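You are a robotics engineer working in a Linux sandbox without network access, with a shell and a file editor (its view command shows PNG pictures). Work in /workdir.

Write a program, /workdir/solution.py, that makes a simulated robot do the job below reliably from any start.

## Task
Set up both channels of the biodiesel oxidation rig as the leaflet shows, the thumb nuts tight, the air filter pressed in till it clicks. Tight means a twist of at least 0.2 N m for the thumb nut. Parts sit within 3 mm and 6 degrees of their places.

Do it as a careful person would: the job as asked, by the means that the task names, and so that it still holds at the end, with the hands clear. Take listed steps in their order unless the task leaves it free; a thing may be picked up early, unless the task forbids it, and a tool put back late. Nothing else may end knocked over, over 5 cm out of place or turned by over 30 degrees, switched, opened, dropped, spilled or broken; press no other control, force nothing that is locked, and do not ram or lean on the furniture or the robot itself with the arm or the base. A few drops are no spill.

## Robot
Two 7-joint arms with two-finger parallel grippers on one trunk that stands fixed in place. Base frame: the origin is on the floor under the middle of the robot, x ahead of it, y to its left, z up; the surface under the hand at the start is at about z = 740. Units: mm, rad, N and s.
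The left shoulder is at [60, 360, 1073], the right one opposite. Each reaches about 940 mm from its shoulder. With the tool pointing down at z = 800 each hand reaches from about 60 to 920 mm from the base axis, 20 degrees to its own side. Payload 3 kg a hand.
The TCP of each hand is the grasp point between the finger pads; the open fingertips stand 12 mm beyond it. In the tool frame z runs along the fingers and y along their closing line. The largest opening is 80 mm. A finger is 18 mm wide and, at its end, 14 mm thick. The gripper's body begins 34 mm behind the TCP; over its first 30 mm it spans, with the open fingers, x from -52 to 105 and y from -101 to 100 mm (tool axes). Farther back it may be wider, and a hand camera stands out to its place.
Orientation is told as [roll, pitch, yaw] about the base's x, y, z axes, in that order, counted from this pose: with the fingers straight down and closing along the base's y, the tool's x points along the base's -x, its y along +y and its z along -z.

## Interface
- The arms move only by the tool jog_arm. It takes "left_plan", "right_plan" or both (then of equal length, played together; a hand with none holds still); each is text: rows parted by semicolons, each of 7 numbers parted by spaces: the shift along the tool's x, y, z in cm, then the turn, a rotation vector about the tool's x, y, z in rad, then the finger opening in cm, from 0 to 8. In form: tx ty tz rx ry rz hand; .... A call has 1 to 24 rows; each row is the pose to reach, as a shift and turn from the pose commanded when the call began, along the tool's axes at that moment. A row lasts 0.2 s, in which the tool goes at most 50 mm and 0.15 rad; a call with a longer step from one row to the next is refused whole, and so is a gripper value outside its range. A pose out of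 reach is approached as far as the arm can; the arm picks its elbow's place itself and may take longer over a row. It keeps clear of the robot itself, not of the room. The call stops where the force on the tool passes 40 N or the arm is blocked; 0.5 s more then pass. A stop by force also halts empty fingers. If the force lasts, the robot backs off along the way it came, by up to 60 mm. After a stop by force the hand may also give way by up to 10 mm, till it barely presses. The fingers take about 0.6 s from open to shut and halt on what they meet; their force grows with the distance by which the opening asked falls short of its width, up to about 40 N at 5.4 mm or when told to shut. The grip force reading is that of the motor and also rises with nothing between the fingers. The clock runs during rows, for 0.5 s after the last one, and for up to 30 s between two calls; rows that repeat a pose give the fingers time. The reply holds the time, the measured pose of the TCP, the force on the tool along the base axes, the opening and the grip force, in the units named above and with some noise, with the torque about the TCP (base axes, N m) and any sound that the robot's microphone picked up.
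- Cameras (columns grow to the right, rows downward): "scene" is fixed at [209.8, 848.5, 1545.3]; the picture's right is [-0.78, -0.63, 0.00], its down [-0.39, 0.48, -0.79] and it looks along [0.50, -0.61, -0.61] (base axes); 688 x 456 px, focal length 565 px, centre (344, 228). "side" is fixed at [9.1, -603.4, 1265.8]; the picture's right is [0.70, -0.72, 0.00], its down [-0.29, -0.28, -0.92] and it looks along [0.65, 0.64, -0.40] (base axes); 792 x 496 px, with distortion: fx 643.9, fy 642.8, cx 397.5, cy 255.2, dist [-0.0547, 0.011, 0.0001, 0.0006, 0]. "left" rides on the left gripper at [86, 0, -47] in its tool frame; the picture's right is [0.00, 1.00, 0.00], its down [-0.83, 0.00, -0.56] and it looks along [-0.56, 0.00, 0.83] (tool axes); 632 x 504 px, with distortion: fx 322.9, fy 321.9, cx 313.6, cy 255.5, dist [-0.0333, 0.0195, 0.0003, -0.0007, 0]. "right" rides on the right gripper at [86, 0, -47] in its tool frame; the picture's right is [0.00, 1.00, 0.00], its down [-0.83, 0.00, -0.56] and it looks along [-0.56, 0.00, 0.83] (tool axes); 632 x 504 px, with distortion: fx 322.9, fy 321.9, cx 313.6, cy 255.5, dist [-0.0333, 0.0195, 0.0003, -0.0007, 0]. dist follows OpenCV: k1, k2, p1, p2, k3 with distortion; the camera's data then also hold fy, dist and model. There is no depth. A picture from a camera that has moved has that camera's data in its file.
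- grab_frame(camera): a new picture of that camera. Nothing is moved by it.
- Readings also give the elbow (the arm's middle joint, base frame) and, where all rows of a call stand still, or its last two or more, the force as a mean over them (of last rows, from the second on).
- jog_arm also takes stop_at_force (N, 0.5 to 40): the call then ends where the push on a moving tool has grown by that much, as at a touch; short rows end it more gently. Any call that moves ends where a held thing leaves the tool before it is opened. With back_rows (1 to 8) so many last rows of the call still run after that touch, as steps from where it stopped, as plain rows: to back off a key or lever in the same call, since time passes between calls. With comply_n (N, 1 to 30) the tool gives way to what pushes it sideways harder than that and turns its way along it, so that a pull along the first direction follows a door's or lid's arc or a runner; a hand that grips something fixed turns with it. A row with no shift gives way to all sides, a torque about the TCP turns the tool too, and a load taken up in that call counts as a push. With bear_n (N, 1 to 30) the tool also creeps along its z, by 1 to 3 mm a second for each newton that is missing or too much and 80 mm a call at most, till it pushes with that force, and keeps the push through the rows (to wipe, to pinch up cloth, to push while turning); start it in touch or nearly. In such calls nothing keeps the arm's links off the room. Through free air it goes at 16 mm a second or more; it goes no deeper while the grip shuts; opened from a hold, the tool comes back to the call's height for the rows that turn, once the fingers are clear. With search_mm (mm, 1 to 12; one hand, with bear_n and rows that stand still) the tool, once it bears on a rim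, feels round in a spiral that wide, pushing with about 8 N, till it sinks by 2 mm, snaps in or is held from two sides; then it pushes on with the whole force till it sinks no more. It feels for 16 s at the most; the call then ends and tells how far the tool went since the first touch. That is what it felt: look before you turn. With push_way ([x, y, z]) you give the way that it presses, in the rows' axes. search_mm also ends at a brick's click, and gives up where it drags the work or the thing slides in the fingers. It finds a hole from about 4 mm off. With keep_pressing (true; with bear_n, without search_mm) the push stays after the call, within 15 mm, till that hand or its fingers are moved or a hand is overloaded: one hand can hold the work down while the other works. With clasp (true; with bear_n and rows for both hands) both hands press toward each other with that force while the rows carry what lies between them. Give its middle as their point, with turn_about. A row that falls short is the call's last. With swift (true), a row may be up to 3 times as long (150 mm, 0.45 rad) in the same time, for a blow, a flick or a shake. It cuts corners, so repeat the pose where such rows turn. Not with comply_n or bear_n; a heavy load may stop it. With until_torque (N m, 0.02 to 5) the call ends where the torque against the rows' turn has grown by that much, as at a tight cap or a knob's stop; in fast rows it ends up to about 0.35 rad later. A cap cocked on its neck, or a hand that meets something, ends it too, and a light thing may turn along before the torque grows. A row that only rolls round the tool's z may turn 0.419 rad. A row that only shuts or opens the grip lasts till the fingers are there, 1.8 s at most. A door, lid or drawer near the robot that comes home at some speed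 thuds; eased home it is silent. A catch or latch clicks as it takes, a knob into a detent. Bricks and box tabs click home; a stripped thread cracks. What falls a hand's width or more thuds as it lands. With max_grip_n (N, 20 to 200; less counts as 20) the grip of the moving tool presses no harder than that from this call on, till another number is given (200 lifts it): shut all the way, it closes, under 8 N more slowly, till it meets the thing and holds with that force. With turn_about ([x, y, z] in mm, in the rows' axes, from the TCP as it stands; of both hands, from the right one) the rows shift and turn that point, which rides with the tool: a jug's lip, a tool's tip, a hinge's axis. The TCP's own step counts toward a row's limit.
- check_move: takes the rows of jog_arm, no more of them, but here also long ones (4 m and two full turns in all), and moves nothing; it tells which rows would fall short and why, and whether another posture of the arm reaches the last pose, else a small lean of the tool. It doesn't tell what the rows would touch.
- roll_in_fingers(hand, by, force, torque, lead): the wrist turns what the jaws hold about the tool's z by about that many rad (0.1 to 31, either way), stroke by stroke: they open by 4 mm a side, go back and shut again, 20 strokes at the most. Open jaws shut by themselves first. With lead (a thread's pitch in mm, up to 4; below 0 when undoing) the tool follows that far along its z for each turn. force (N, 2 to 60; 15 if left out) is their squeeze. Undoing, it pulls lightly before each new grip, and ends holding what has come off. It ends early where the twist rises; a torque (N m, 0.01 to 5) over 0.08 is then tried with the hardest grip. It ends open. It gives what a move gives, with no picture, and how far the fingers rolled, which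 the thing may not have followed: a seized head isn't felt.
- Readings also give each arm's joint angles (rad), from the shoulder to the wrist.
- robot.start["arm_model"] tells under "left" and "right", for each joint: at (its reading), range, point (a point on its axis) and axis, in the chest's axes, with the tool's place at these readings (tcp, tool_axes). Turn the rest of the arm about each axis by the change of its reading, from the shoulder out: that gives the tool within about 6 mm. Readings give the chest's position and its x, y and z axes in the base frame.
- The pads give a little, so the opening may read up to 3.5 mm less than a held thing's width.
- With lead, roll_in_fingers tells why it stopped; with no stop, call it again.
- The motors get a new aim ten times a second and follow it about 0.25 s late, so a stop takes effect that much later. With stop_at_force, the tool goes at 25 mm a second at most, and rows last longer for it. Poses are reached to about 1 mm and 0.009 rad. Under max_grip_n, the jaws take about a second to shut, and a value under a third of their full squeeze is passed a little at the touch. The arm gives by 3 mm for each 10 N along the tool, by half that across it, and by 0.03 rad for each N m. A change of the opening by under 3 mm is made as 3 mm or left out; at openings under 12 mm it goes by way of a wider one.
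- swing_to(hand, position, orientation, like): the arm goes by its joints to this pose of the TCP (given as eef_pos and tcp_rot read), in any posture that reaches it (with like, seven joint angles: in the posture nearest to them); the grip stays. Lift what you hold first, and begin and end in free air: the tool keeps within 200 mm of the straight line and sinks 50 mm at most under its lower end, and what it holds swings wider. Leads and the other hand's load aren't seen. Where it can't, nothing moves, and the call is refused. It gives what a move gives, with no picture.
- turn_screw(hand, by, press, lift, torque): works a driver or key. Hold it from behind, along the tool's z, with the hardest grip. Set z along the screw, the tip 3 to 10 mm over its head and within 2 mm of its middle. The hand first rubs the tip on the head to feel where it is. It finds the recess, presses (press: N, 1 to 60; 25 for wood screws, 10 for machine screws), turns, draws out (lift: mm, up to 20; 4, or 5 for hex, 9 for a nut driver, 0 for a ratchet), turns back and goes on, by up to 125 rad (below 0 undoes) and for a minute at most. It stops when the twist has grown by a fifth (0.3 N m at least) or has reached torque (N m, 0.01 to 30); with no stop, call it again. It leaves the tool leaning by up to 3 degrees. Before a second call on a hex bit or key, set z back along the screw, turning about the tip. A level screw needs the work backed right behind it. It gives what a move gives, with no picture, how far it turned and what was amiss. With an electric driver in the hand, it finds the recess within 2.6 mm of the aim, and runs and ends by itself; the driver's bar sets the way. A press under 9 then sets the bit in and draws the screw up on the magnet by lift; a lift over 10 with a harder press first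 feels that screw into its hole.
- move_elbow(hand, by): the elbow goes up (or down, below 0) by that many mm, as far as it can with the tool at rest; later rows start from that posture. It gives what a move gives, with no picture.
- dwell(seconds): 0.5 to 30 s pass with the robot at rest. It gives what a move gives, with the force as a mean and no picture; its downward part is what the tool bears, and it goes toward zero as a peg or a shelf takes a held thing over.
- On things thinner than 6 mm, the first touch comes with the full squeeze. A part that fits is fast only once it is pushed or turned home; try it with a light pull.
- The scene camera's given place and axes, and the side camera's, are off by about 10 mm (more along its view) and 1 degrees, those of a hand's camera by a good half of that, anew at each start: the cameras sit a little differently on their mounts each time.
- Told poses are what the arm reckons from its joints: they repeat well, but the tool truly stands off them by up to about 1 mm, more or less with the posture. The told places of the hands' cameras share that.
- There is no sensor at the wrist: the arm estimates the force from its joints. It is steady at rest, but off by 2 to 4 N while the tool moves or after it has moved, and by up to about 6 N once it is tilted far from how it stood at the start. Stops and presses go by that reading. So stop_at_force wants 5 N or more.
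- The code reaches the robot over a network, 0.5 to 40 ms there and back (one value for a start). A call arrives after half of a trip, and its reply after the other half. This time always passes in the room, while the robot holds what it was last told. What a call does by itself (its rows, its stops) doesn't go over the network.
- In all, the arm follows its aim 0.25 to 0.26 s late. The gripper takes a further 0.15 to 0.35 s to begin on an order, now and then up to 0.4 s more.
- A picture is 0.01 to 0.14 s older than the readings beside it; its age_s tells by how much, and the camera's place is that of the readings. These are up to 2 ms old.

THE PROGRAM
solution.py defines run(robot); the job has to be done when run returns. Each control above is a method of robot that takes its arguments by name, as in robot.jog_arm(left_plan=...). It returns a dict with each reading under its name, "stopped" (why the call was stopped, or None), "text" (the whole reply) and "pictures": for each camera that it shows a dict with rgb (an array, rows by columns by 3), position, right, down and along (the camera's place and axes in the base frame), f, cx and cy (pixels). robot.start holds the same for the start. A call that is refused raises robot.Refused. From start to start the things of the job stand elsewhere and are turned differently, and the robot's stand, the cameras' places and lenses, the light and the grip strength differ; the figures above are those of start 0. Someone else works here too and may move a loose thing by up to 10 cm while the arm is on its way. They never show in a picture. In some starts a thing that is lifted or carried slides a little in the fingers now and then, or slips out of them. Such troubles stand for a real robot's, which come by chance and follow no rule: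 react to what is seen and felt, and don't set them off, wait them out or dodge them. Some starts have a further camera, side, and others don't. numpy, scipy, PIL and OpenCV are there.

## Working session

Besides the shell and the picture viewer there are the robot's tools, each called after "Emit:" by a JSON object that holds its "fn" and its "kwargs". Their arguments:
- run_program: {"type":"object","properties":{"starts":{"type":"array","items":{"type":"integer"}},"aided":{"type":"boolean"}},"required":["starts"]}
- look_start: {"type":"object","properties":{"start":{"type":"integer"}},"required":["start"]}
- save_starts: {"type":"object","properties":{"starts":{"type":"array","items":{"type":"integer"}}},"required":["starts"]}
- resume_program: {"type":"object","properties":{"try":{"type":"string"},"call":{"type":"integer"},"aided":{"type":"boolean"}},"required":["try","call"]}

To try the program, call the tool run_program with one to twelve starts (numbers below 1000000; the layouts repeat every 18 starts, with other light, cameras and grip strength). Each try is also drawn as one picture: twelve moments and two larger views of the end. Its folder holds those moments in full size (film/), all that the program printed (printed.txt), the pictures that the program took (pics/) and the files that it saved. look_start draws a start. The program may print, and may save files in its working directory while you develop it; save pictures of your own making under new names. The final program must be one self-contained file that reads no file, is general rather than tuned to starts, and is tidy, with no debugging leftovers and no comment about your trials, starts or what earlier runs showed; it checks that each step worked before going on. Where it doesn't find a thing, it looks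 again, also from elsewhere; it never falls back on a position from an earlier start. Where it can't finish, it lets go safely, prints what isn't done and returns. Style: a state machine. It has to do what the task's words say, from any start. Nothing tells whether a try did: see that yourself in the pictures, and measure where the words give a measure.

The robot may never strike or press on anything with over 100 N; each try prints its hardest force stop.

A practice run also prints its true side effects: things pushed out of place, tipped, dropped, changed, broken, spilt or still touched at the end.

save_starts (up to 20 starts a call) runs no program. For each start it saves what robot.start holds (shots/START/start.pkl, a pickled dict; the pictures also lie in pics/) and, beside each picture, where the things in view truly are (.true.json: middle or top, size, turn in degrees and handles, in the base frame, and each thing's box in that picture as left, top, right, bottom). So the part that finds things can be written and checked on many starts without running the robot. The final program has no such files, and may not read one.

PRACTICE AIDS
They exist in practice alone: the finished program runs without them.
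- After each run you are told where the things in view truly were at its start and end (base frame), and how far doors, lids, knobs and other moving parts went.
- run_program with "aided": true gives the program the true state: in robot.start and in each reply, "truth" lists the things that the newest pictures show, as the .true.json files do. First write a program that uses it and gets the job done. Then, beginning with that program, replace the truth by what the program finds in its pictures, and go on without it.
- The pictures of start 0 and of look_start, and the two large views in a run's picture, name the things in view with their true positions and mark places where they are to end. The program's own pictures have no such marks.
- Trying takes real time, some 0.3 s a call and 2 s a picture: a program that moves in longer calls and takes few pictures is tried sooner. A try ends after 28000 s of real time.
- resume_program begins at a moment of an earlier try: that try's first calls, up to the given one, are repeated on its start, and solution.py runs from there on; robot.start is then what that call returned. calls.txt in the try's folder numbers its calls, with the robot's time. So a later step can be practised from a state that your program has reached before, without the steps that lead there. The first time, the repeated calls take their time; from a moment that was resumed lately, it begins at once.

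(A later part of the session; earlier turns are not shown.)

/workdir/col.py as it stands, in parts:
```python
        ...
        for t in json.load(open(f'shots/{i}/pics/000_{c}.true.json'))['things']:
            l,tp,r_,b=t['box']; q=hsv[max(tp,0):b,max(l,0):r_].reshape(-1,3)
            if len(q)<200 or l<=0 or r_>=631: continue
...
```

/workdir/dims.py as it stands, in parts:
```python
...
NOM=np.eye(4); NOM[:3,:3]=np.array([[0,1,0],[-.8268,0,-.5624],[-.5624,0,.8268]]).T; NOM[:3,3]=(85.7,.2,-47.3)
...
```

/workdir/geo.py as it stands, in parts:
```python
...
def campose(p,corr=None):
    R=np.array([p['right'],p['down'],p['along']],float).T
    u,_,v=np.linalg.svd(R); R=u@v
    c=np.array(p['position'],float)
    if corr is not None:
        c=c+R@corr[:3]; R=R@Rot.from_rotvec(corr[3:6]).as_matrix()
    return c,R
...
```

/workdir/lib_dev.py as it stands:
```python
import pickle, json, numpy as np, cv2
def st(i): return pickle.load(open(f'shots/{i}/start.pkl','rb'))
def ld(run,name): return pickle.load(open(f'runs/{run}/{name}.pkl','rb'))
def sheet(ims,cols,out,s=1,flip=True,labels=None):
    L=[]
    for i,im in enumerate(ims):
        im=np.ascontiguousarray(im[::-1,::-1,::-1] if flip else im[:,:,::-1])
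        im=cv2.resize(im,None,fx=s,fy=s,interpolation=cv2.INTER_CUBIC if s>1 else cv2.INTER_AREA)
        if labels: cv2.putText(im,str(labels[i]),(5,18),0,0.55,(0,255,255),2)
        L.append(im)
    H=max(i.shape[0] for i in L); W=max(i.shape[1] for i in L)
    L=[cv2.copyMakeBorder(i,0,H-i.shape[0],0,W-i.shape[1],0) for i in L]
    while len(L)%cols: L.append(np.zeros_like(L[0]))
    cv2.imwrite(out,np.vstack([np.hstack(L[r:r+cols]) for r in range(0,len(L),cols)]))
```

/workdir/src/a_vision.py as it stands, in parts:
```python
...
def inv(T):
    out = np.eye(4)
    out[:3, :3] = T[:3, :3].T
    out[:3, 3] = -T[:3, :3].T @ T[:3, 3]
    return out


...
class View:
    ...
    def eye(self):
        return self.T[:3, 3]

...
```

View /workdir/start0/pics/000_scene.png

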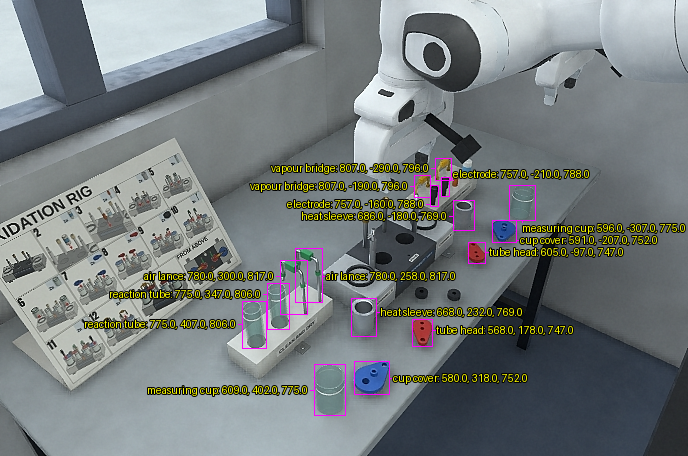

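View /workdir/start0/pics/000_left.png

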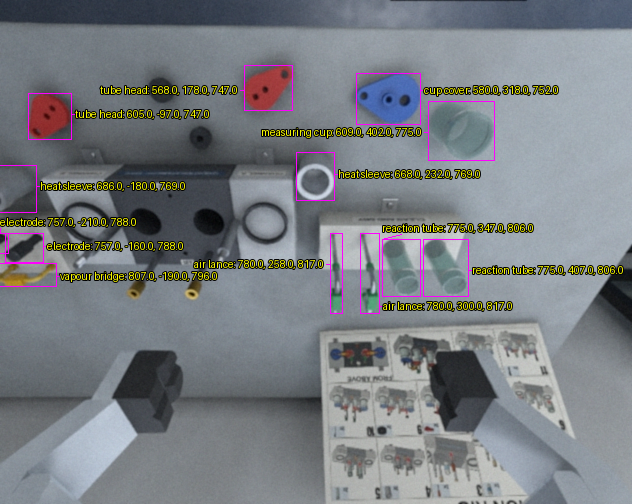

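```bash
cd /workdir && python3 -c "
from lib_dev import *
ims=[ld('003_start13','leaf%d'%i)['rgb'] for i in range(10)]
sheet(ims,4,'v/a.png',0.7,labels=list(range(10)))
"; cat runs/003_start13/solution.py | tail -42; head -c 2500 runs/003_start13/printed.txt
```

```text
    def pose(s,h):
        return np.array(s.last[h+'_eef_pos']), rot(*s.last[h+'_tcp_rot'])
    def rows(s,h,p,R,g,step=45):
        p0,Ra=s.pose(h)
        R=Ra if R is None else R
        d=Ra.T@(np.array(p,float)-p0); rv=Rot.from_matrix(Ra.T@R).as_rotvec()
        n=int(max(1,np.ceil(np.linalg.norm(d)/step),np.ceil(np.linalg.norm(rv)/0.14)))
        return [list(d*k/n/10)+list(rv*k/n)+[g] for k in range(1,n+1)]
    def move(s,h,p,R=None,g=None,step=45,hold=0,**kw):
        if g is not None: s.grip[h]=g
        for _ in range(4):
            rows=s.rows(h,p,R,s.grip[h],step)
            rows+= [rows[-1]]*hold
            s.last=s.r.jog_arm(**{h+'_plan':';'.join(' '.join('%.4f'%x for x in r) for r in rows[:24])},**kw)
            if len(rows)<=24 or s.last['stopped']: break
        s.say(h)
        return s.last
    def say(s,h):
        L=s.last
        print('t',L['time_s'],h,L[h+'_eef_pos'],L[h+'_tcp_rot'],'F',L[h+'_force'],'T',L[h+'_wrist_torque'],'gap',L[h+'_finger_gap'],L[h+'_grasp_force'],'stop',L['stopped'],list(L.get('pictures',{})), [k for k in L if 'sound' in k and L[k]])
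    def pic(s,c,name):
        o=s.r.grab_frame(camera=c); p=dict(o['pictures'][c]); p['read']={k:v for k,v in o.items() if k!='pictures'}
        pickle.dump(p,open(name+'.pkl','wb'))
        return p
def run(robot):
    D=Dev(robot)
    D.move('right',(500,-350,1050),rot())
    k=0
    for pos,pitch in [((880,440,1050),-0.5),((960,540,1030),-0.5),((960,440,1030),-0.5),((960,340,1030),-0.5),((950,340,920),-0.55),((950,440,920),-0.55),((950,540,920),-0.55),((930,540,860),-0.55),((930,440,860),-0.55),((930,440,1000),-0.3)]:
        o=D.move('left',pos,rot(0,pitch,0),hold=1)
        D.pic('left','leaf%d'%k); k+=1
    k=0
    D.move('left',(750,380,1000),rot())
    for pos,pitch,yaw in [((740,380,930),0,0),((740,280,930),0,0),((720,280,930),0,1.57),((720,280,930),0,-1.57),((740,120,930),0,0),((740,40,930),0,0),((740,-40,930),0,0),((700,40,930),0.55,0),((700,120,930),0.55,0),((700,-40,930),0.55,0),
         ((640,40,900),-0.5,0),((640,120,900),-0.5,0),((640,320,900),-0.5,0),((700,300,900),-0.6,0),((600,300,850),0,0),((600,170,830),0,0),((600,40,830),0,0),((560,40,830),0.5,0),((540,170,830),0.5,0),((560,290,830),0.5,0),((540,290,800),-0.5,0),((520,170,800),-0.5,0),((520,40,800),-0.5,0),((520,40,950),0,0),((700,140,950),0,-1.57),((700,140,950),0,-0.8),((500,350,1000),0,0)]:
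        o=D.move('left',pos,rot(0,pitch,yaw),hold=1)
        D.pic('left','L%02d'%k); k+=1
    k=0
    D.move('right',(740,-240,950),rot())
    for pos,pitch,yaw in [((760,-240,880),0,0),((760,-180,880),0,0),((760,-300,880),0,0),((730,-240,900),0.55,0),((700,-240,860),-0.6,0),((700,-300,860),-0.6,0),((760,-240,900),0,1.57),((760,-240,900),0,-1.57),((740,-40,950),0,1.57),((740,-40,950),0,0.8),((740,40,930),0,0)]:
        o=D.move('right',pos,rot(0,pitch,yaw),hold=1)
        D.pic('right','R%02d'%k); k+=1
t 1.6 right [499.9, -350.3, 1050.2] [0.003, 0.0, 0.002] F [-0.7, 0.1, 0.1] T [-0.13, -0.1, -0.01] gap 80.0 0.1 stop None [] []
t 3.9 left [879.9, 439.9, 1050.0] [0.004, -0.499, 0.0] F [-0.2, -0.5, 0.2] T [-0.16, -0.01, 0.02] gap 80.0 0.1 stop None [] []
t 5.4 left [934.3, 508.3, 1036.4] [-0.003, -0.501, 0.002] F [0.6, -0.9, 0.8] T [-0.14, -0.07, 0.12] gap 80.0 0.0 stop None [] []
t 6.3 left [936.7, 496.6, 1034.4] [-0.003, -0.499, 0.002] F [0.8, -1.7, 0.4] T [-0.02, -0.02, 0.13] gap 80.0 0.0 stop None [] []
t 7.7 left [949.2, 398.5, 1031.3] [0.003, -0.506, -0.002] F [0.7, 0.8, 0.1] T [-0.28, 0.04, -0.12] gap 80.0 0.0 stop None [] []
t 9.4 left [949.8, 339.7, 920.2] [0.002, -0.55, -0.002] F [0.8, -1.4, -0.3] T [-0.08, 0.18, 0.16] gap 80.0 0.0 stop None [] []
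t 10.8 left [949.5, 440.4, 919.9] [0.0, -0.55, 0.0] F [0.1, -2.2, 1.0] T [-0.09, -0.04, 0.22] gap 80.0 0.1 stop None [] []
t 12.2 left [948.6, 506.8, 919.1] [0.002, -0.55, -0.002] F [0.7, -1.4, 0.8] T [-0.15, 0.18, 0.19] gap 80.0 0.1 stop None [] []
t 13.5 left [930.5, 539.3, 860.4] [-0.008, -0.548, 0.003] F [-0.1, -1.1, -0.1] T [0.07, -0.05, 0.18] gap 80.0 0.1 stop None [] []
t 15.0 left [929.6, 440.5, 859.6] [0.0, -0.551, 0.002] F [0.7, -1.0, 0.3] T [0.05, 0.08, 0.08] gap 80.0 0.0 stop None [] []
t 16.6 left [929.1, 439.5, 964.8] [0.002, -0.363, 0.0] F [1.5, 0.0, 0.1] T [-0.16, 0.19, 0.09] gap 80.0 0.1 stop None [] []
t 19.4 left [750.5, 379.5, 1000.5] [-0.004, -0.002, 0.004] F [0.6, -0.3, 0.3] T [-0.1, -0.08, -0.12] gap 80.0 0.1 stop None [] []
t 21.2 left [739.7, 380.6, 929.2] [0.004, 0.004, -0.005] F [1.9, 0.3, 0.3] T [-0.1, 0.13, 0.15] gap 80.0 0.1 stop None [] []
t 22.6 left [739.8, 279.9, 931.5] [0.0, -0.004, -0.004] F [1.6, -0.3, -0.1] T [-0.17, 0.0, -0.12] gap 80.0 0.1 stop None [] []
t 25.8 left [720.0, 280.2, 929.5] [0.0, -0.002, 1.578] F [0.8, 0.6, 0.2] T [-0.11, -0.02, -0.09] gap 80.0 0.0 stop None [] []
t 28.3 left [720.1, 279.1, 929.8] [0.002, 0.0, 2.602] F [-0.6, -1.6, 0.3] T [0.08, -0.02, 0.14] gap 80.0 0.0 stop None [] []
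t 32.9 left [740.1, 121.0, 929.4] [0.0, 0.007, 0.0] F [1.0, -0.2, 0.7] T [-0.15, 0.01, -0.02] gap 80.0 0.0 stop None [] []
t 34.0 left [739.6, 39.5, 929.8] [0.002, -0.005, 0.0] F [-0.8, 0.3, 0.1] T [-0.05, -0.14, -0.05] gap 80.0 0.1 stop None [] []
t 35.3 left [739.8, -39.8, 930.5] [0.0, 0.002, 0.001] F [0.2, -1.0, 0.7] T [0.06, 0.0, 0.0] gap 80.0 0.0 stop None [] []
t 36.8 left [718.2, 1.6, 930.3] [-0.005, 0.274, 0.002] F [1.6, -1.2, -0.2] T [-0.15, 0.12, 0.0] gap 80
```

View /workdir/v/a.png

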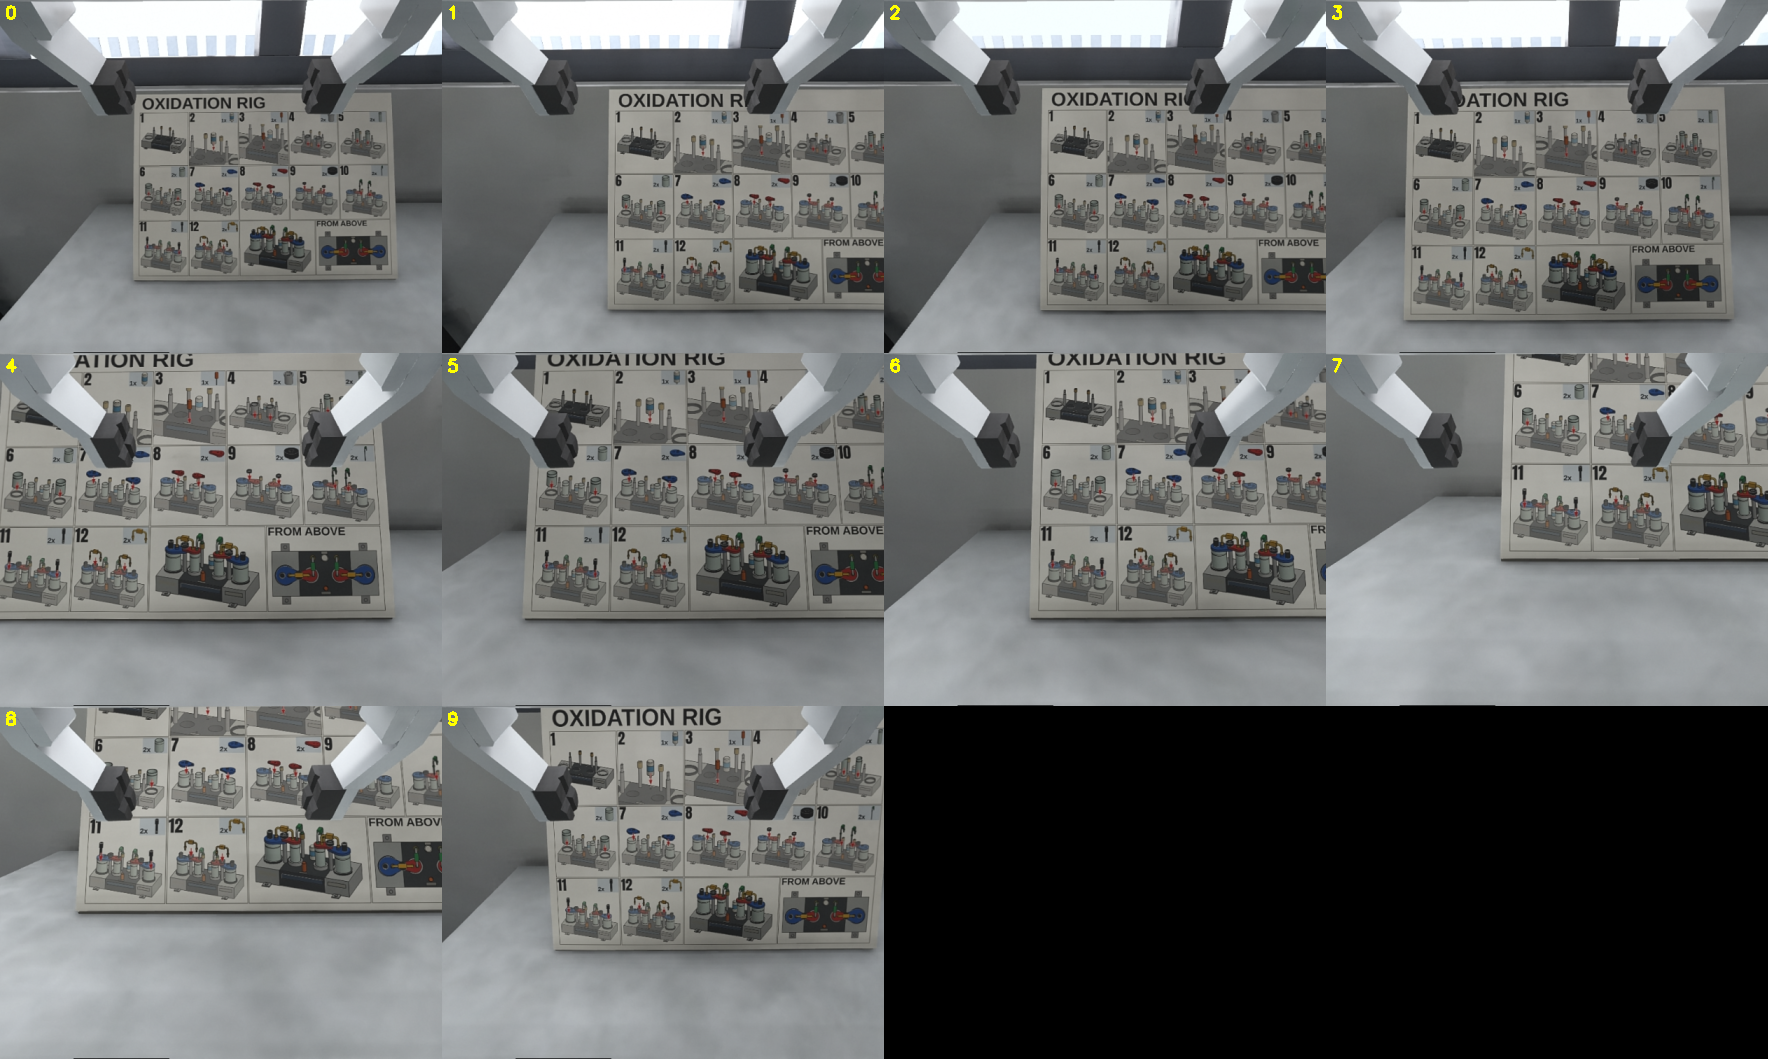

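```bash
cd /workdir && python3 -c "
from lib_dev import *
N=['L00','L02','L05','L08','L11','L12','L14','L16','R00','R03','R04','R06']
ims=[ld('003_start13',n)['rgb'] for n in N]
sheet(ims,4,'v/a.png',0.75,labels=N)
ims=[st(i)['pictures']['left' if i%2 else 'right']['rgb'] for i in range(12)]
sheet(ims,4,'v/b.png',0.75,labels=list(range(12)))
print(st(0)['text'][:3000]); print([k for k in st(0)]); print(st(0)['arm_model'])
"
```

```text
time_s: 0.0
left_eef_pos: [601.5, 224.9, 1118.8]
left_tcp_rot: [0.0, 0.0, -0.002]
left_force: [0.0, 0.0, 0.0]
left_wrist_torque: [0.0, 0.0, 0.0]
left_finger_gap: 79.9
left_grasp_force: 0.0
left_joint angles: [0.134, 0.0, 0.11, 1.944, 0.0, 1.197, 0.244]
left_elbow: [139.9, 340.1, 1389.1]
right_eef_pos: [527.8, -179.0, 1127.2]
right_tcp_rot: [0.0, 0.0, 0.0]
right_force: [0.0, 0.0, 0.0]
right_wrist_torque: [0.0, 0.0, 0.0]
right_finger_gap: 79.9
right_grasp_force: 0.1
right_joint angles: [0.271, -0.176, 0.093, 2.122, 0.017, 1.194, 0.354]
right_elbow: [81.9, -346.0, 1399.1]
chest position: [-0.0, 0.2, 1073.0]
chest axes: [[1.0, 0.0, 0.0], [0.0, 1.0, 0.0], [0.0, 0.0, 1.0]]
['stopped', 'text', 'time_s', 'left_eef_pos', 'left_tcp_rot', 'left_force', 'left_wrist_torque', 'left_finger_gap', 'left_grasp_force', 'left_joint angles', 'left_elbow', 'right_eef_pos', 'right_tcp_rot', 'right_force', 'right_wrist_torque', 'right_finger_gap', 'right_grasp_force', 'right_joint angles', 'right_elbow', 'chest position', 'chest axes', 'pictures', 'arm_model']
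{'left': {'at': [0.13474, -0.0007, 0.10978, 1.94517, 0.0, 1.19642, 0.24347], 'range': [[-2.86234, 2.86234], [-1.72788, 1.72788], [-2.86234, 2.86234], [0.10472, 3.03687], [-2.86234, 2.86234], [-0.57596, 3.12414], [-3.64774, 2.07694]], 'point': [[60.0, 360.0, 0.0], [60.0, 360.0, 0.0], [59.8, 360.0, 316.0], [139.8, 340.1, 316.1], [515.9, 246.3, 252.7], [515.9, 246.3, 252.7], [601.4, 225.0, 145.8]], 'axis': [[0.0, 0.0, -1.0], [0.1343, 0.9909, 0.0], [0.0007, -0.0001, -1.0], [0.242, 0.9703, 0.0001], [-0.9033, 0.2253, 0.365], [0.242, 0.9703, 0.0], [-0.0007, 0.0002, 1.0]], 'slides': [False, False, False, False, False, False, False], 'tcp': [601.5, 224.9, 45.8], 'tool_axes': [[-1.0, 0.0009, -0.0007], [0.0009, 1.0, -0.0002], [0.0007, -0.0002, -1.0]]}, 'right': {'at': [0.27018, -0.1768, 0.09285, 2.12302, 0.0178, 1.1945, 0.35483], 'range': [[-2.86234, 2.86234], [-1.72788, 1.72788], [-2.86234, 2.86234], [0.10472, 3.03687], [-2.86234, 2.86234], [-0.57596, 3.12414], [-3.64774, 2.07694]], 'point': [[60.0, -360.0, 0.0], [60.0, -360.0, 0.0], [6.5, -374.8, 311.1], [82.3, -345.9, 325.5], [445.1, -209.8, 261.2], [445.1, -209.8, 261.2], [527.7, -179.2, 154.2]], 'axis': [[0.0, 0.0, 1.0], [-0.2668, 0.9637, 0.0], [-0.1694, -0.0469, 0.9844], [-0.3536, 0.9353, -0.0163], [0.8721, 0.3233, -0.3673], [-0.3475, 0.9377, 0.0002], [0.0, 0.0003, -1.0]], 'slides': [False, False, False, False, False, False, False], 'tcp': [527.7, -179.2, 54.2], 'tool_axes': [[-1.0, -0.0001, 0.0], [-0.0001, 1.0, 0.0003], [0.0, 0.0003, -1.0]]}}
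```

View /workdir/v/a.png

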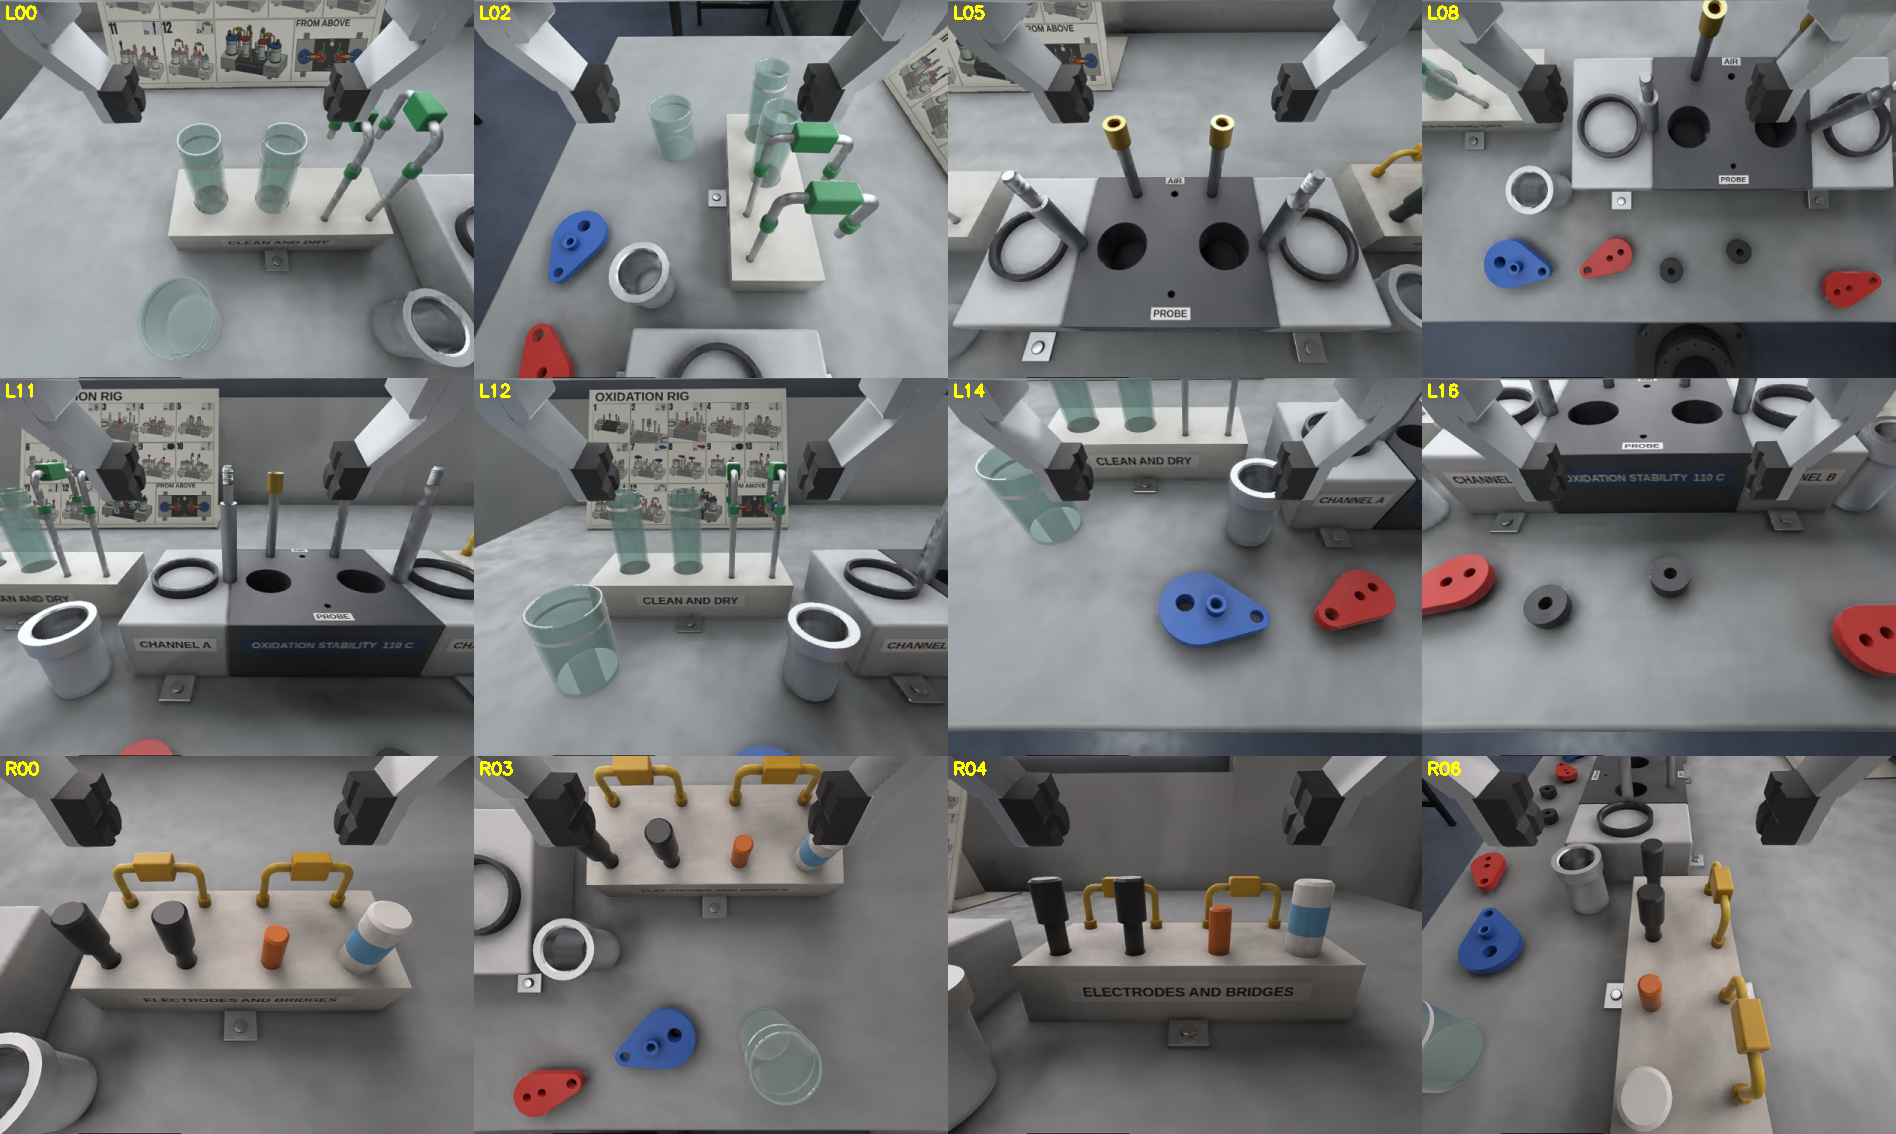

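View /workdir/v/b.png

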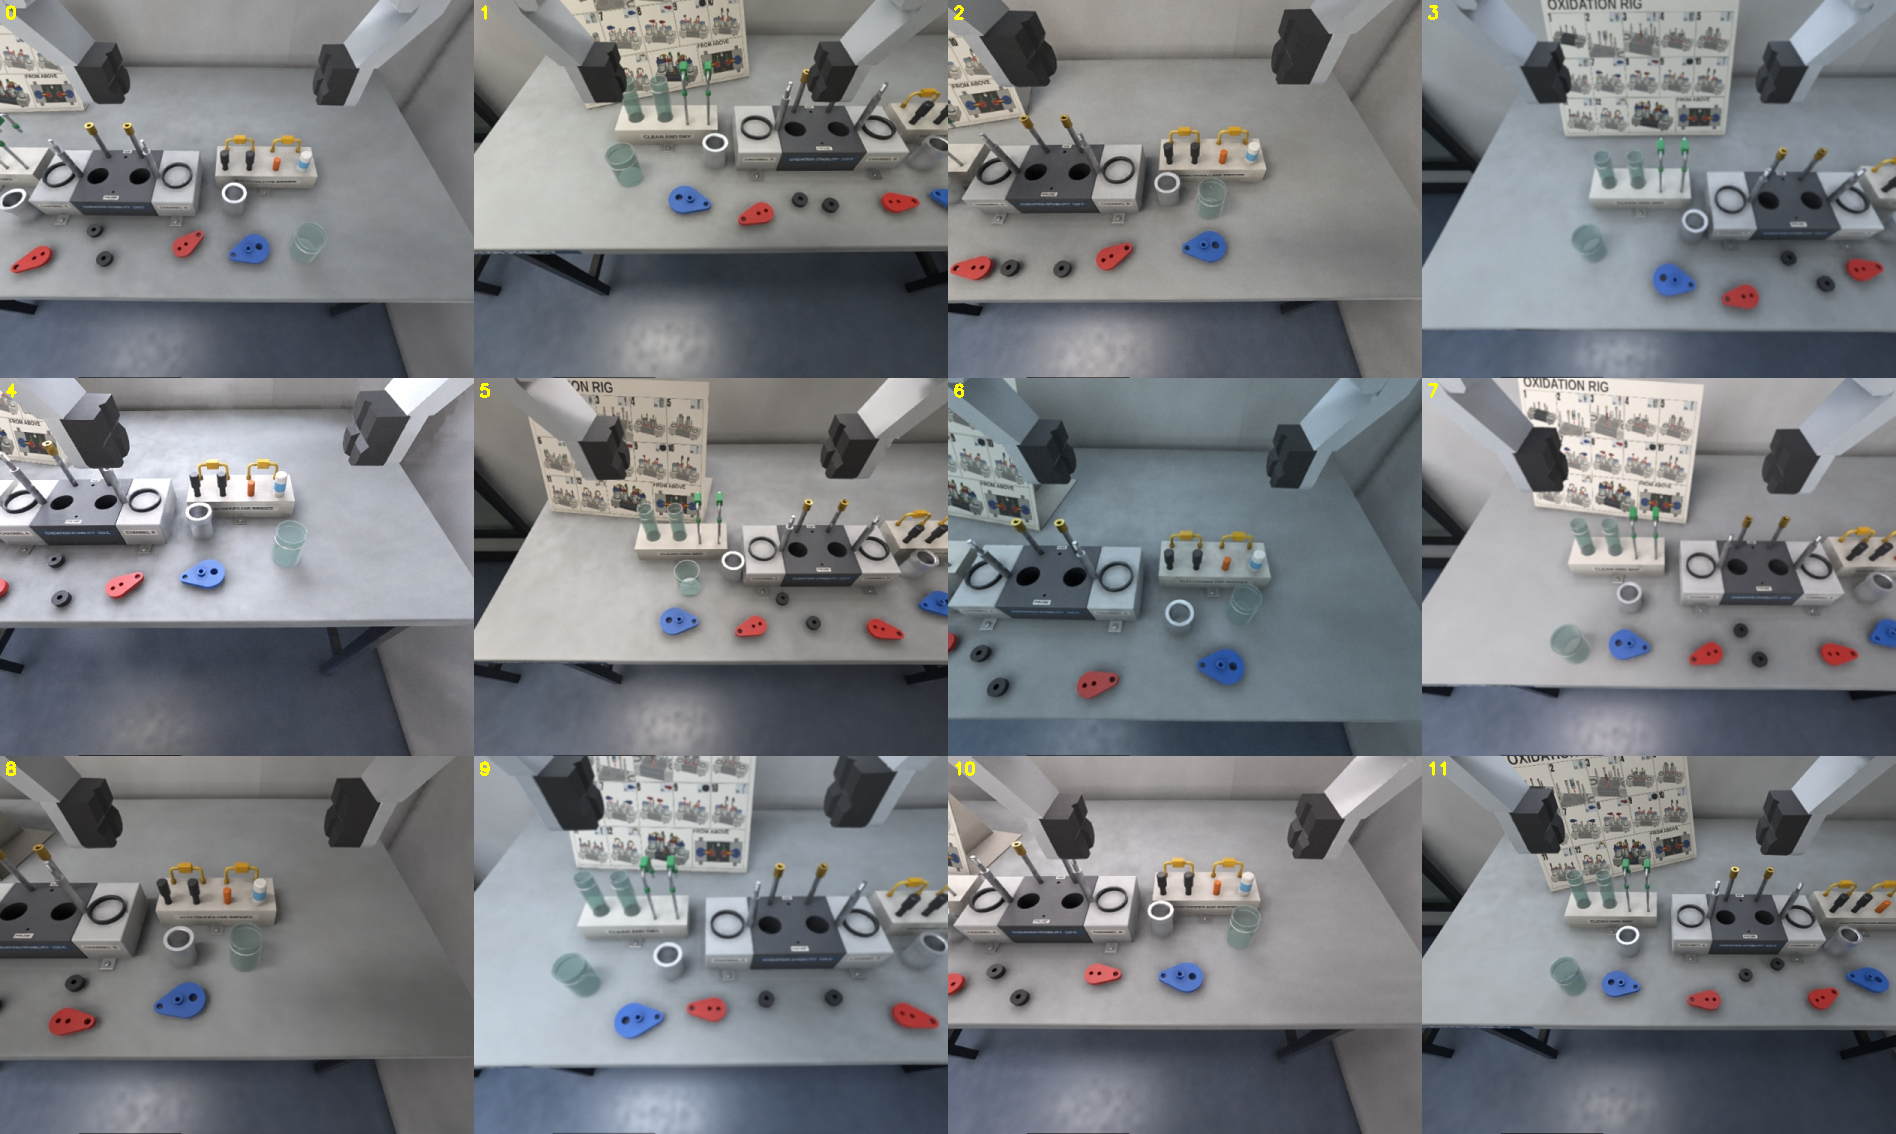

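```bash
cd /workdir && sed -i "s/l,tp,r_,b=t\['box'\]/l,tp,r_,b=t.get('box',[0,0,1,1])/" col.py && python3 col.py; python3 - <<'E'
from lib_dev import *
import geo
exec(open('src/a_vision.py').read())
np.set_printoptions(precision=4,suppress=True,linewidth=200)
for i in range(0,18,2):
    d=st(i)
    for h in ('left','right'):
        p=d['pictures'][h]; c,R=geo.campose(p); C=np.eye(4); C[:3,:3]=R; C[:3,3]=c
        m=d['arm_model'][h]; T=np.eye(4); T[:3,:3]=np.array(m['tool_axes']).T; T[:3,3]=np.array(m['tcp'])+d['chest position']
        M=inv(T)@C
        print(i,h,M[:3,3],M[:3,1],np.array(d[h+'_eef_pos'])-T[:3,3], p['position'],p['right'],p.get('age_s'))
print(list(p))
E
ls runs/003_start13/pics | head; head -20 runs/005_start13/calls.txt | cut -c1-250
```

```text
gain 36  [0.86 0.94 0.98 1.01 1.02] [0.99 0.99 1.   1.01 1.03] [0.98 0.98 1.01 1.06 1.11]
heat sleeve 40  [ 31.75 212.18 221.43 229.61 232.6 ] [0.02 0.03 0.04 0.06 0.09] [ 80.35  83.89 103.03 120.12 233.12]
reaction tube 36  [149.2  151.53 156.74 160.44 161.54] [0.1  0.1  0.12 0.13 0.14] [102.86 109.2  128.06 149.86 182.77]
measuring cup 36  [164.35 165.24 167.99 169.95 173.9 ] [0.09 0.1  0.11 0.13 0.14] [ 98.87 101.61 126.7  152.74 173.5 ]
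cup cover 37  [219.02 219.81 220.94 221.72 222.28] [0.46 0.52 0.58 0.64 0.7 ] [134.94 145.12 169.03 206.56 226.57]
tube head 51  [-0.12  0.77  1.42  1.75  2.19] [0.47 0.58 0.65 0.72 0.75] [109.99 149.56 176.18 206.36 245.78]
air lance 36  [137.08 138.18 140.08 141.04 141.85] [0.35 0.41 0.48 0.56 0.57] [ 78.55  90.83 128.86 159.95 180.88]
electrode 49  [25.   28.63 31.04 32.65 40.61] [0.06 0.07 0.08 0.1  0.11] [ 67.47  98.11 139.94 180.53 242.21]
vapour bridge 43  [37.81 38.17 39.88 40.75 41.33] [0.64 0.66 0.74 0.79 0.8 ] [110.03 129.16 163.43 195.16 211.51]
probe [[ 21.61   0.76 110.14]]
probe [[ 20.99   0.69 202.3 ]]
filter [[202.5    0.45 105.54]]
electrode [[242.7    0.03  35.04]]
electrode [[334.25   0.03 116.31]]
rig [[40.13  0.68 78.  ]]
nut [[267.16   0.01  58.64]]
nut [[ 48.19   0.   123.8 ]]
nut [[293.39   0.01 104.07]]
nut [[206.95   0.   147.93]]
0 left [ 85.5655  -1.5865 -47.3596] [-0.8268 -0.0004 -0.5625] [ 0.  -0.2  0. ] [ 515.9  223.6 1166.1] [0.0011 1.     0.0002] 0.018
0 right [ 85.1     -0.2773 -47.4001] [-0.8268 -0.0001 -0.5624] [0.1 0.  0. ] [ 442.6 -179.3 1174.6] [-0.0003  1.      0.0007] 0.045
2 left [ 84.4428  -0.1106 -47.524 ] [-0.8272 -0.0003 -0.5619] [-0.1  0.2  0.2] [ 543.9  265.  1162.4] [ 0.0009  1.     -0.0013] 0.049
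2 right [ 85.4948   0.6045 -47.5084] [-0.8269 -0.0002 -0.5623] [0.  0.2 0.1] [ 442.2 -184.3 1164.8] [-0.      1.     -0.0006] 0.029
4 left [ 87.1624  -0.504  -46.9698] [-0.8268  0.0001 -0.5625] [-0.1 -0.  -0.1] [ 435.1  247.7 1177.8] [ 0.0007  1.     -0.001 ] 0.028
4 right [ 86.0237  -0.5125 -47.457 ] [-0.8268  0.     -0.5624] [ 0.1 -0.1 -0.1] [ 368.7 -241.6 1108.1] [ 0.0007  1.     -0.0006] 0.022
6 left [ 85.291   -1.8849 -47.3374] [-0.8263  0.0007 -0.5632] [-0.1 -0.2  0.2] [ 400.2  226.  1191. ] [-0.0002  1.     -0.002 ] 0.036
6 right [ 84.6143  -0.2868 -47.6746] [-0.8263  0.001  -0.5632] [ 0.  -0.2  0.1] [ 504.9 -180.5 1165.8] [-0.0001  1.     -0.0016] 0.037
8 left [ 85.0813  -1.9935 -47.3547] [-0.8262 -0.     -0.5634] [ 0.2 -0.2  0.2] [ 488.1  282.2 1097.5] [ 0.0004  1.     -0.0014] 0.023
8 right [ 84.8047  -0.117  -47.5915] [-0.8263  0.0003 -0.5632] [-0.1 -0.1  0.3] [ 455.7 -276.8 1101.9] [ 0.0009  1.     -0.0016] 0.022
10 left [ 85.2454  -1.5565 -47.1943] [-0.8269 -0.0005 -0.5624] [ 0.1  0.  -0.1] [ 530.   323.6 1116.5] [0.002  1.     0.0011] 0.043
10 right [ 85.1668  -0.0933 -47.4597] [-0.8268 -0.0006 -0.5626] [0.1 0.1 0. ] [ 406.4 -208.2 1125. ] [0.0004 1.     0.0013] 0.045
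12 left [ 86.6902  -1.326  -47.3173] [-0.8268 -0.0004 -0.5625] [-0.2 -0.4  0. ] [ 505.1  287.6 1164. ] [ 0.001   1.     -0.0004] 0.084
12 right [ 85.5955  -0.9781 -47.4087] [-0.8268 -0.0004 -0.5624] [-0.1 -0.3  0. ] [ 437.7 -203.7 1135.3] [ 0.0004  1.     -0.0001] 0.084
14 left [ 87.3998  -0.4444 -47.3999] [-0.8271 -0.0014 -0.562 ] [ 0.  -0.2  0.2] [ 528.   192.6 1097.1] [ 0.0022  1.     -0.0004] 0.032
14 right [ 86.0664  -0.9296 -47.5797] [-0.8272 -0.0015 -0.5619] [-0.2 -0.2  0.1] [ 527.  -269.8 1172.3] [ 0.0024  1.     -0.0002] 0.03
16 left [ 86.2428   1.3017 -47.2219] [-0.8271  0.0013 -0.562 ] [ 0.  -0.3  0.1] [ 512.1  308.2 1127.6] [-0.      1.     -0.0016] 0.026
16 right [ 86.5239  -0.1299 -47.5568] [-0.8272  0.0018 -0.5619] [-0.1 -0.1  0.1] [ 480.8 -304.7 1165.2] [-0.0012  1.     -0.0022] 0.029
['position', 'right', 'down', 'along', 'f', 'cx', 'cy', 'fy', 'dist', 'model', 'age_s', 'rgb']
000_left.json
000_left.png
000_right.json
000_right.png
000_scene.json
000_scene.png
000_side.json
000_side.png
003_left.json
003_left.png
1 1.6 s jog_arm
2 2.6 s dwell
3 3.6 s dwell
4 4.7 s dwell
5 4.7 s grab_frame
6 4.7 s grab_frame
7 4.8 s grab_frame
8 5.5 s jog_arm
9 6.2 s jog_arm
10 7.0 s jog_arm
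11 7.7 s jog_arm
12 8.4 s jog_arm
13 9.2 s jog_arm
14 9.9 s jog_arm
15 10.6 s jog_arm
16 11.3 s jog_arm
17 12.1 s jog_arm
18 12.8 s jog_arm
19 13.5 s jog_arm
20 14.3 s jog_arm
```

```bash
cd /workdir && python3 - <<'E'
from dims import *
import re
L=[l for l in open('runs/003_start13/printed.txt') if l.startswith('t ')]
left=[l for l in L if ' left [' in l][11:]; right=[l for l in L if ' right [' in l][2:]
for pre,ls in (('L',left),('R',right)):
  for i,l in enumerate(ls):
    v=[eval(x) for x in re.findall(r'\[[^\]]*\]',l)[:2]]
    p=ld(r,'%s%02d'%(pre,i)); c,R=geo.campose(p); C=np.eye(4); C[:3,:3]=R; C[:3,3]=c
    T=C@inv(NOM)
    print(pre,i,v[0],v[1],np.array(v[0])-T[:3,3])
E
```

```text
L 0 [739.7, 380.6, 929.2] [0.004, 0.004, -0.005] [-0.91 -1.41 -0.08]
L 1 [739.8, 279.9, 931.5] [0.0, -0.004, -0.004] [-1.16 -1.77  0.1 ]
L 2 [720.0, 280.2, 929.5] [0.0, -0.002, 1.578] [-1.23 -1.33  0.14]
L 3 [720.1, 279.1, 929.8] [0.002, 0.0, 2.602] [-1.17 -1.43  0.28]
L 4 [740.1, 121.0, 929.4] [0.0, 0.007, 0.0] [-1.04 -1.24  0.14]
L 5 [739.6, 39.5, 929.8] [0.002, -0.005, 0.0] [-0.95 -1.4   0.13]
L 6 [739.8, -39.8, 930.5] [0.0, 0.002, 0.001] [-1.14 -1.02 -0.2 ]
L 7 [718.2, 1.6, 930.3] [-0.005, 0.274, 0.002] [-1.11 -1.41  0.12]
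L 8 [700.9, 120.5, 930.5] [0.0, 0.544, -0.002] [-1.11 -1.5   0.14]
L 9 [698.5, 101.9, 930.4] [0.004, 0.548, 0.002] [-1.22 -1.38  0.11]
L 10 [640.3, 39.8, 900.2] [-0.004, -0.499, -0.004] [-0.98 -1.54  0.11]
L 11 [639.5, 120.0, 900.4] [-0.004, -0.499, 0.005] [-0.88 -1.64  0.47]
L 12 [639.6, 320.2, 900.9] [0.0, -0.499, 0.001] [-1.18 -1.38  0.06]
L 13 [700.0, 299.8, 899.4] [0.007, -0.602, -0.002] [-0.91 -1.4   0.02]
L 14 [599.6, 299.5, 850.4] [0.0, -0.001, 0.002] [-1.17 -1.66 -0.05]
L 15 [599.8, 170.7, 830.0] [0.002, 0.0, -0.003] [-1.26 -1.35  0.16]
L 16 [599.2, 39.0, 830.0] [0.002, 0.002, -0.003] [-0.84 -1.63  0.3 ]
L 17 [560.8, 40.9, 830.8] [-0.002, 0.499, 0.0] [-0.71 -1.32 -0.06]
L 18 [540.0, 169.7, 829.7] [-0.006, 0.497, -0.001] [-1.06 -1.43  0.11]
L 19 [559.7, 290.2, 829.6] [0.005, 0.501, 0.005] [-1.04 -1.    0.05]
L 20 [540.3, 290.4, 800.3] [-0.007, -0.499, 0.0] [-0.88 -1.28  0.1 ]
L 21 [519.9, 169.1, 799.5] [0.007, -0.497, -0.005] [-0.88 -1.54  0.32]
L 22 [520.6, 39.7, 800.7] [-0.002, -0.503, 0.002] [-0.78 -1.72  0.29]
L 23 [519.4, 40.5, 949.2] [0.005, 0.0, 0.005] [-0.92 -1.23 -0.04]
L 24 [700.8, 139.8, 950.1] [-0.003, -0.007, -1.576] [-0.71 -1.45  0.15]
L 25 [700.3, 139.5, 949.9] [0.002, 0.003, -0.799] [-0.58 -1.43  0.19]
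L 26 [499.2, 349.9, 998.0] [0.002, -0.004, -0.002] [-1.06 -1.19 -0.1 ]
R 0 [759.9, -239.9, 879.9] [0.0, 0.0, 0.0] [ 0.43 -1.19 -0.35]
R 1 [760.6, -180.3, 880.6] [0.0, 0.0, 0.0] [ 0.54 -0.46 -0.14]
R 2 [760.1, -300.5, 879.8] [0.0, 0.0, 0.0] [ 0.65 -0.72 -0.12]
R 3 [730.1, -239.4, 899.2] [0.001, 0.545, -0.002] [ 0.49 -0.38 -0.76]
R 4 [699.8, -239.9, 860.4] [0.002, -0.599, 0.0] [ 0.65 -0.43 -0.29]
R 5 [700.2, -300.2, 860.6] [0.0, -0.597, 0.0] [ 0.74 -0.69 -0.1 ]
R 6 [759.5, -240.3, 899.8] [0.004, 0.0, 1.573] [ 0.37 -0.67 -0.26]
R 7 [760.3, -240.0, 900.6] [0.009, 0.005, -1.894] [ 0.68 -1.31  0.  ]
R 8 [740.2, -39.5, 948.6] [0.005, 0.005, 1.564] [ 0.   -0.48 -0.14]
R 9 [740.2, -40.1, 951.1] [0.002, 0.0, 0.801] [ 0.49 -0.42  0.06]
R 10 [739.6, 40.4, 929.4] [-0.002, 0.0, 0.002] [ 0.42 -0.67 -0.27]
```

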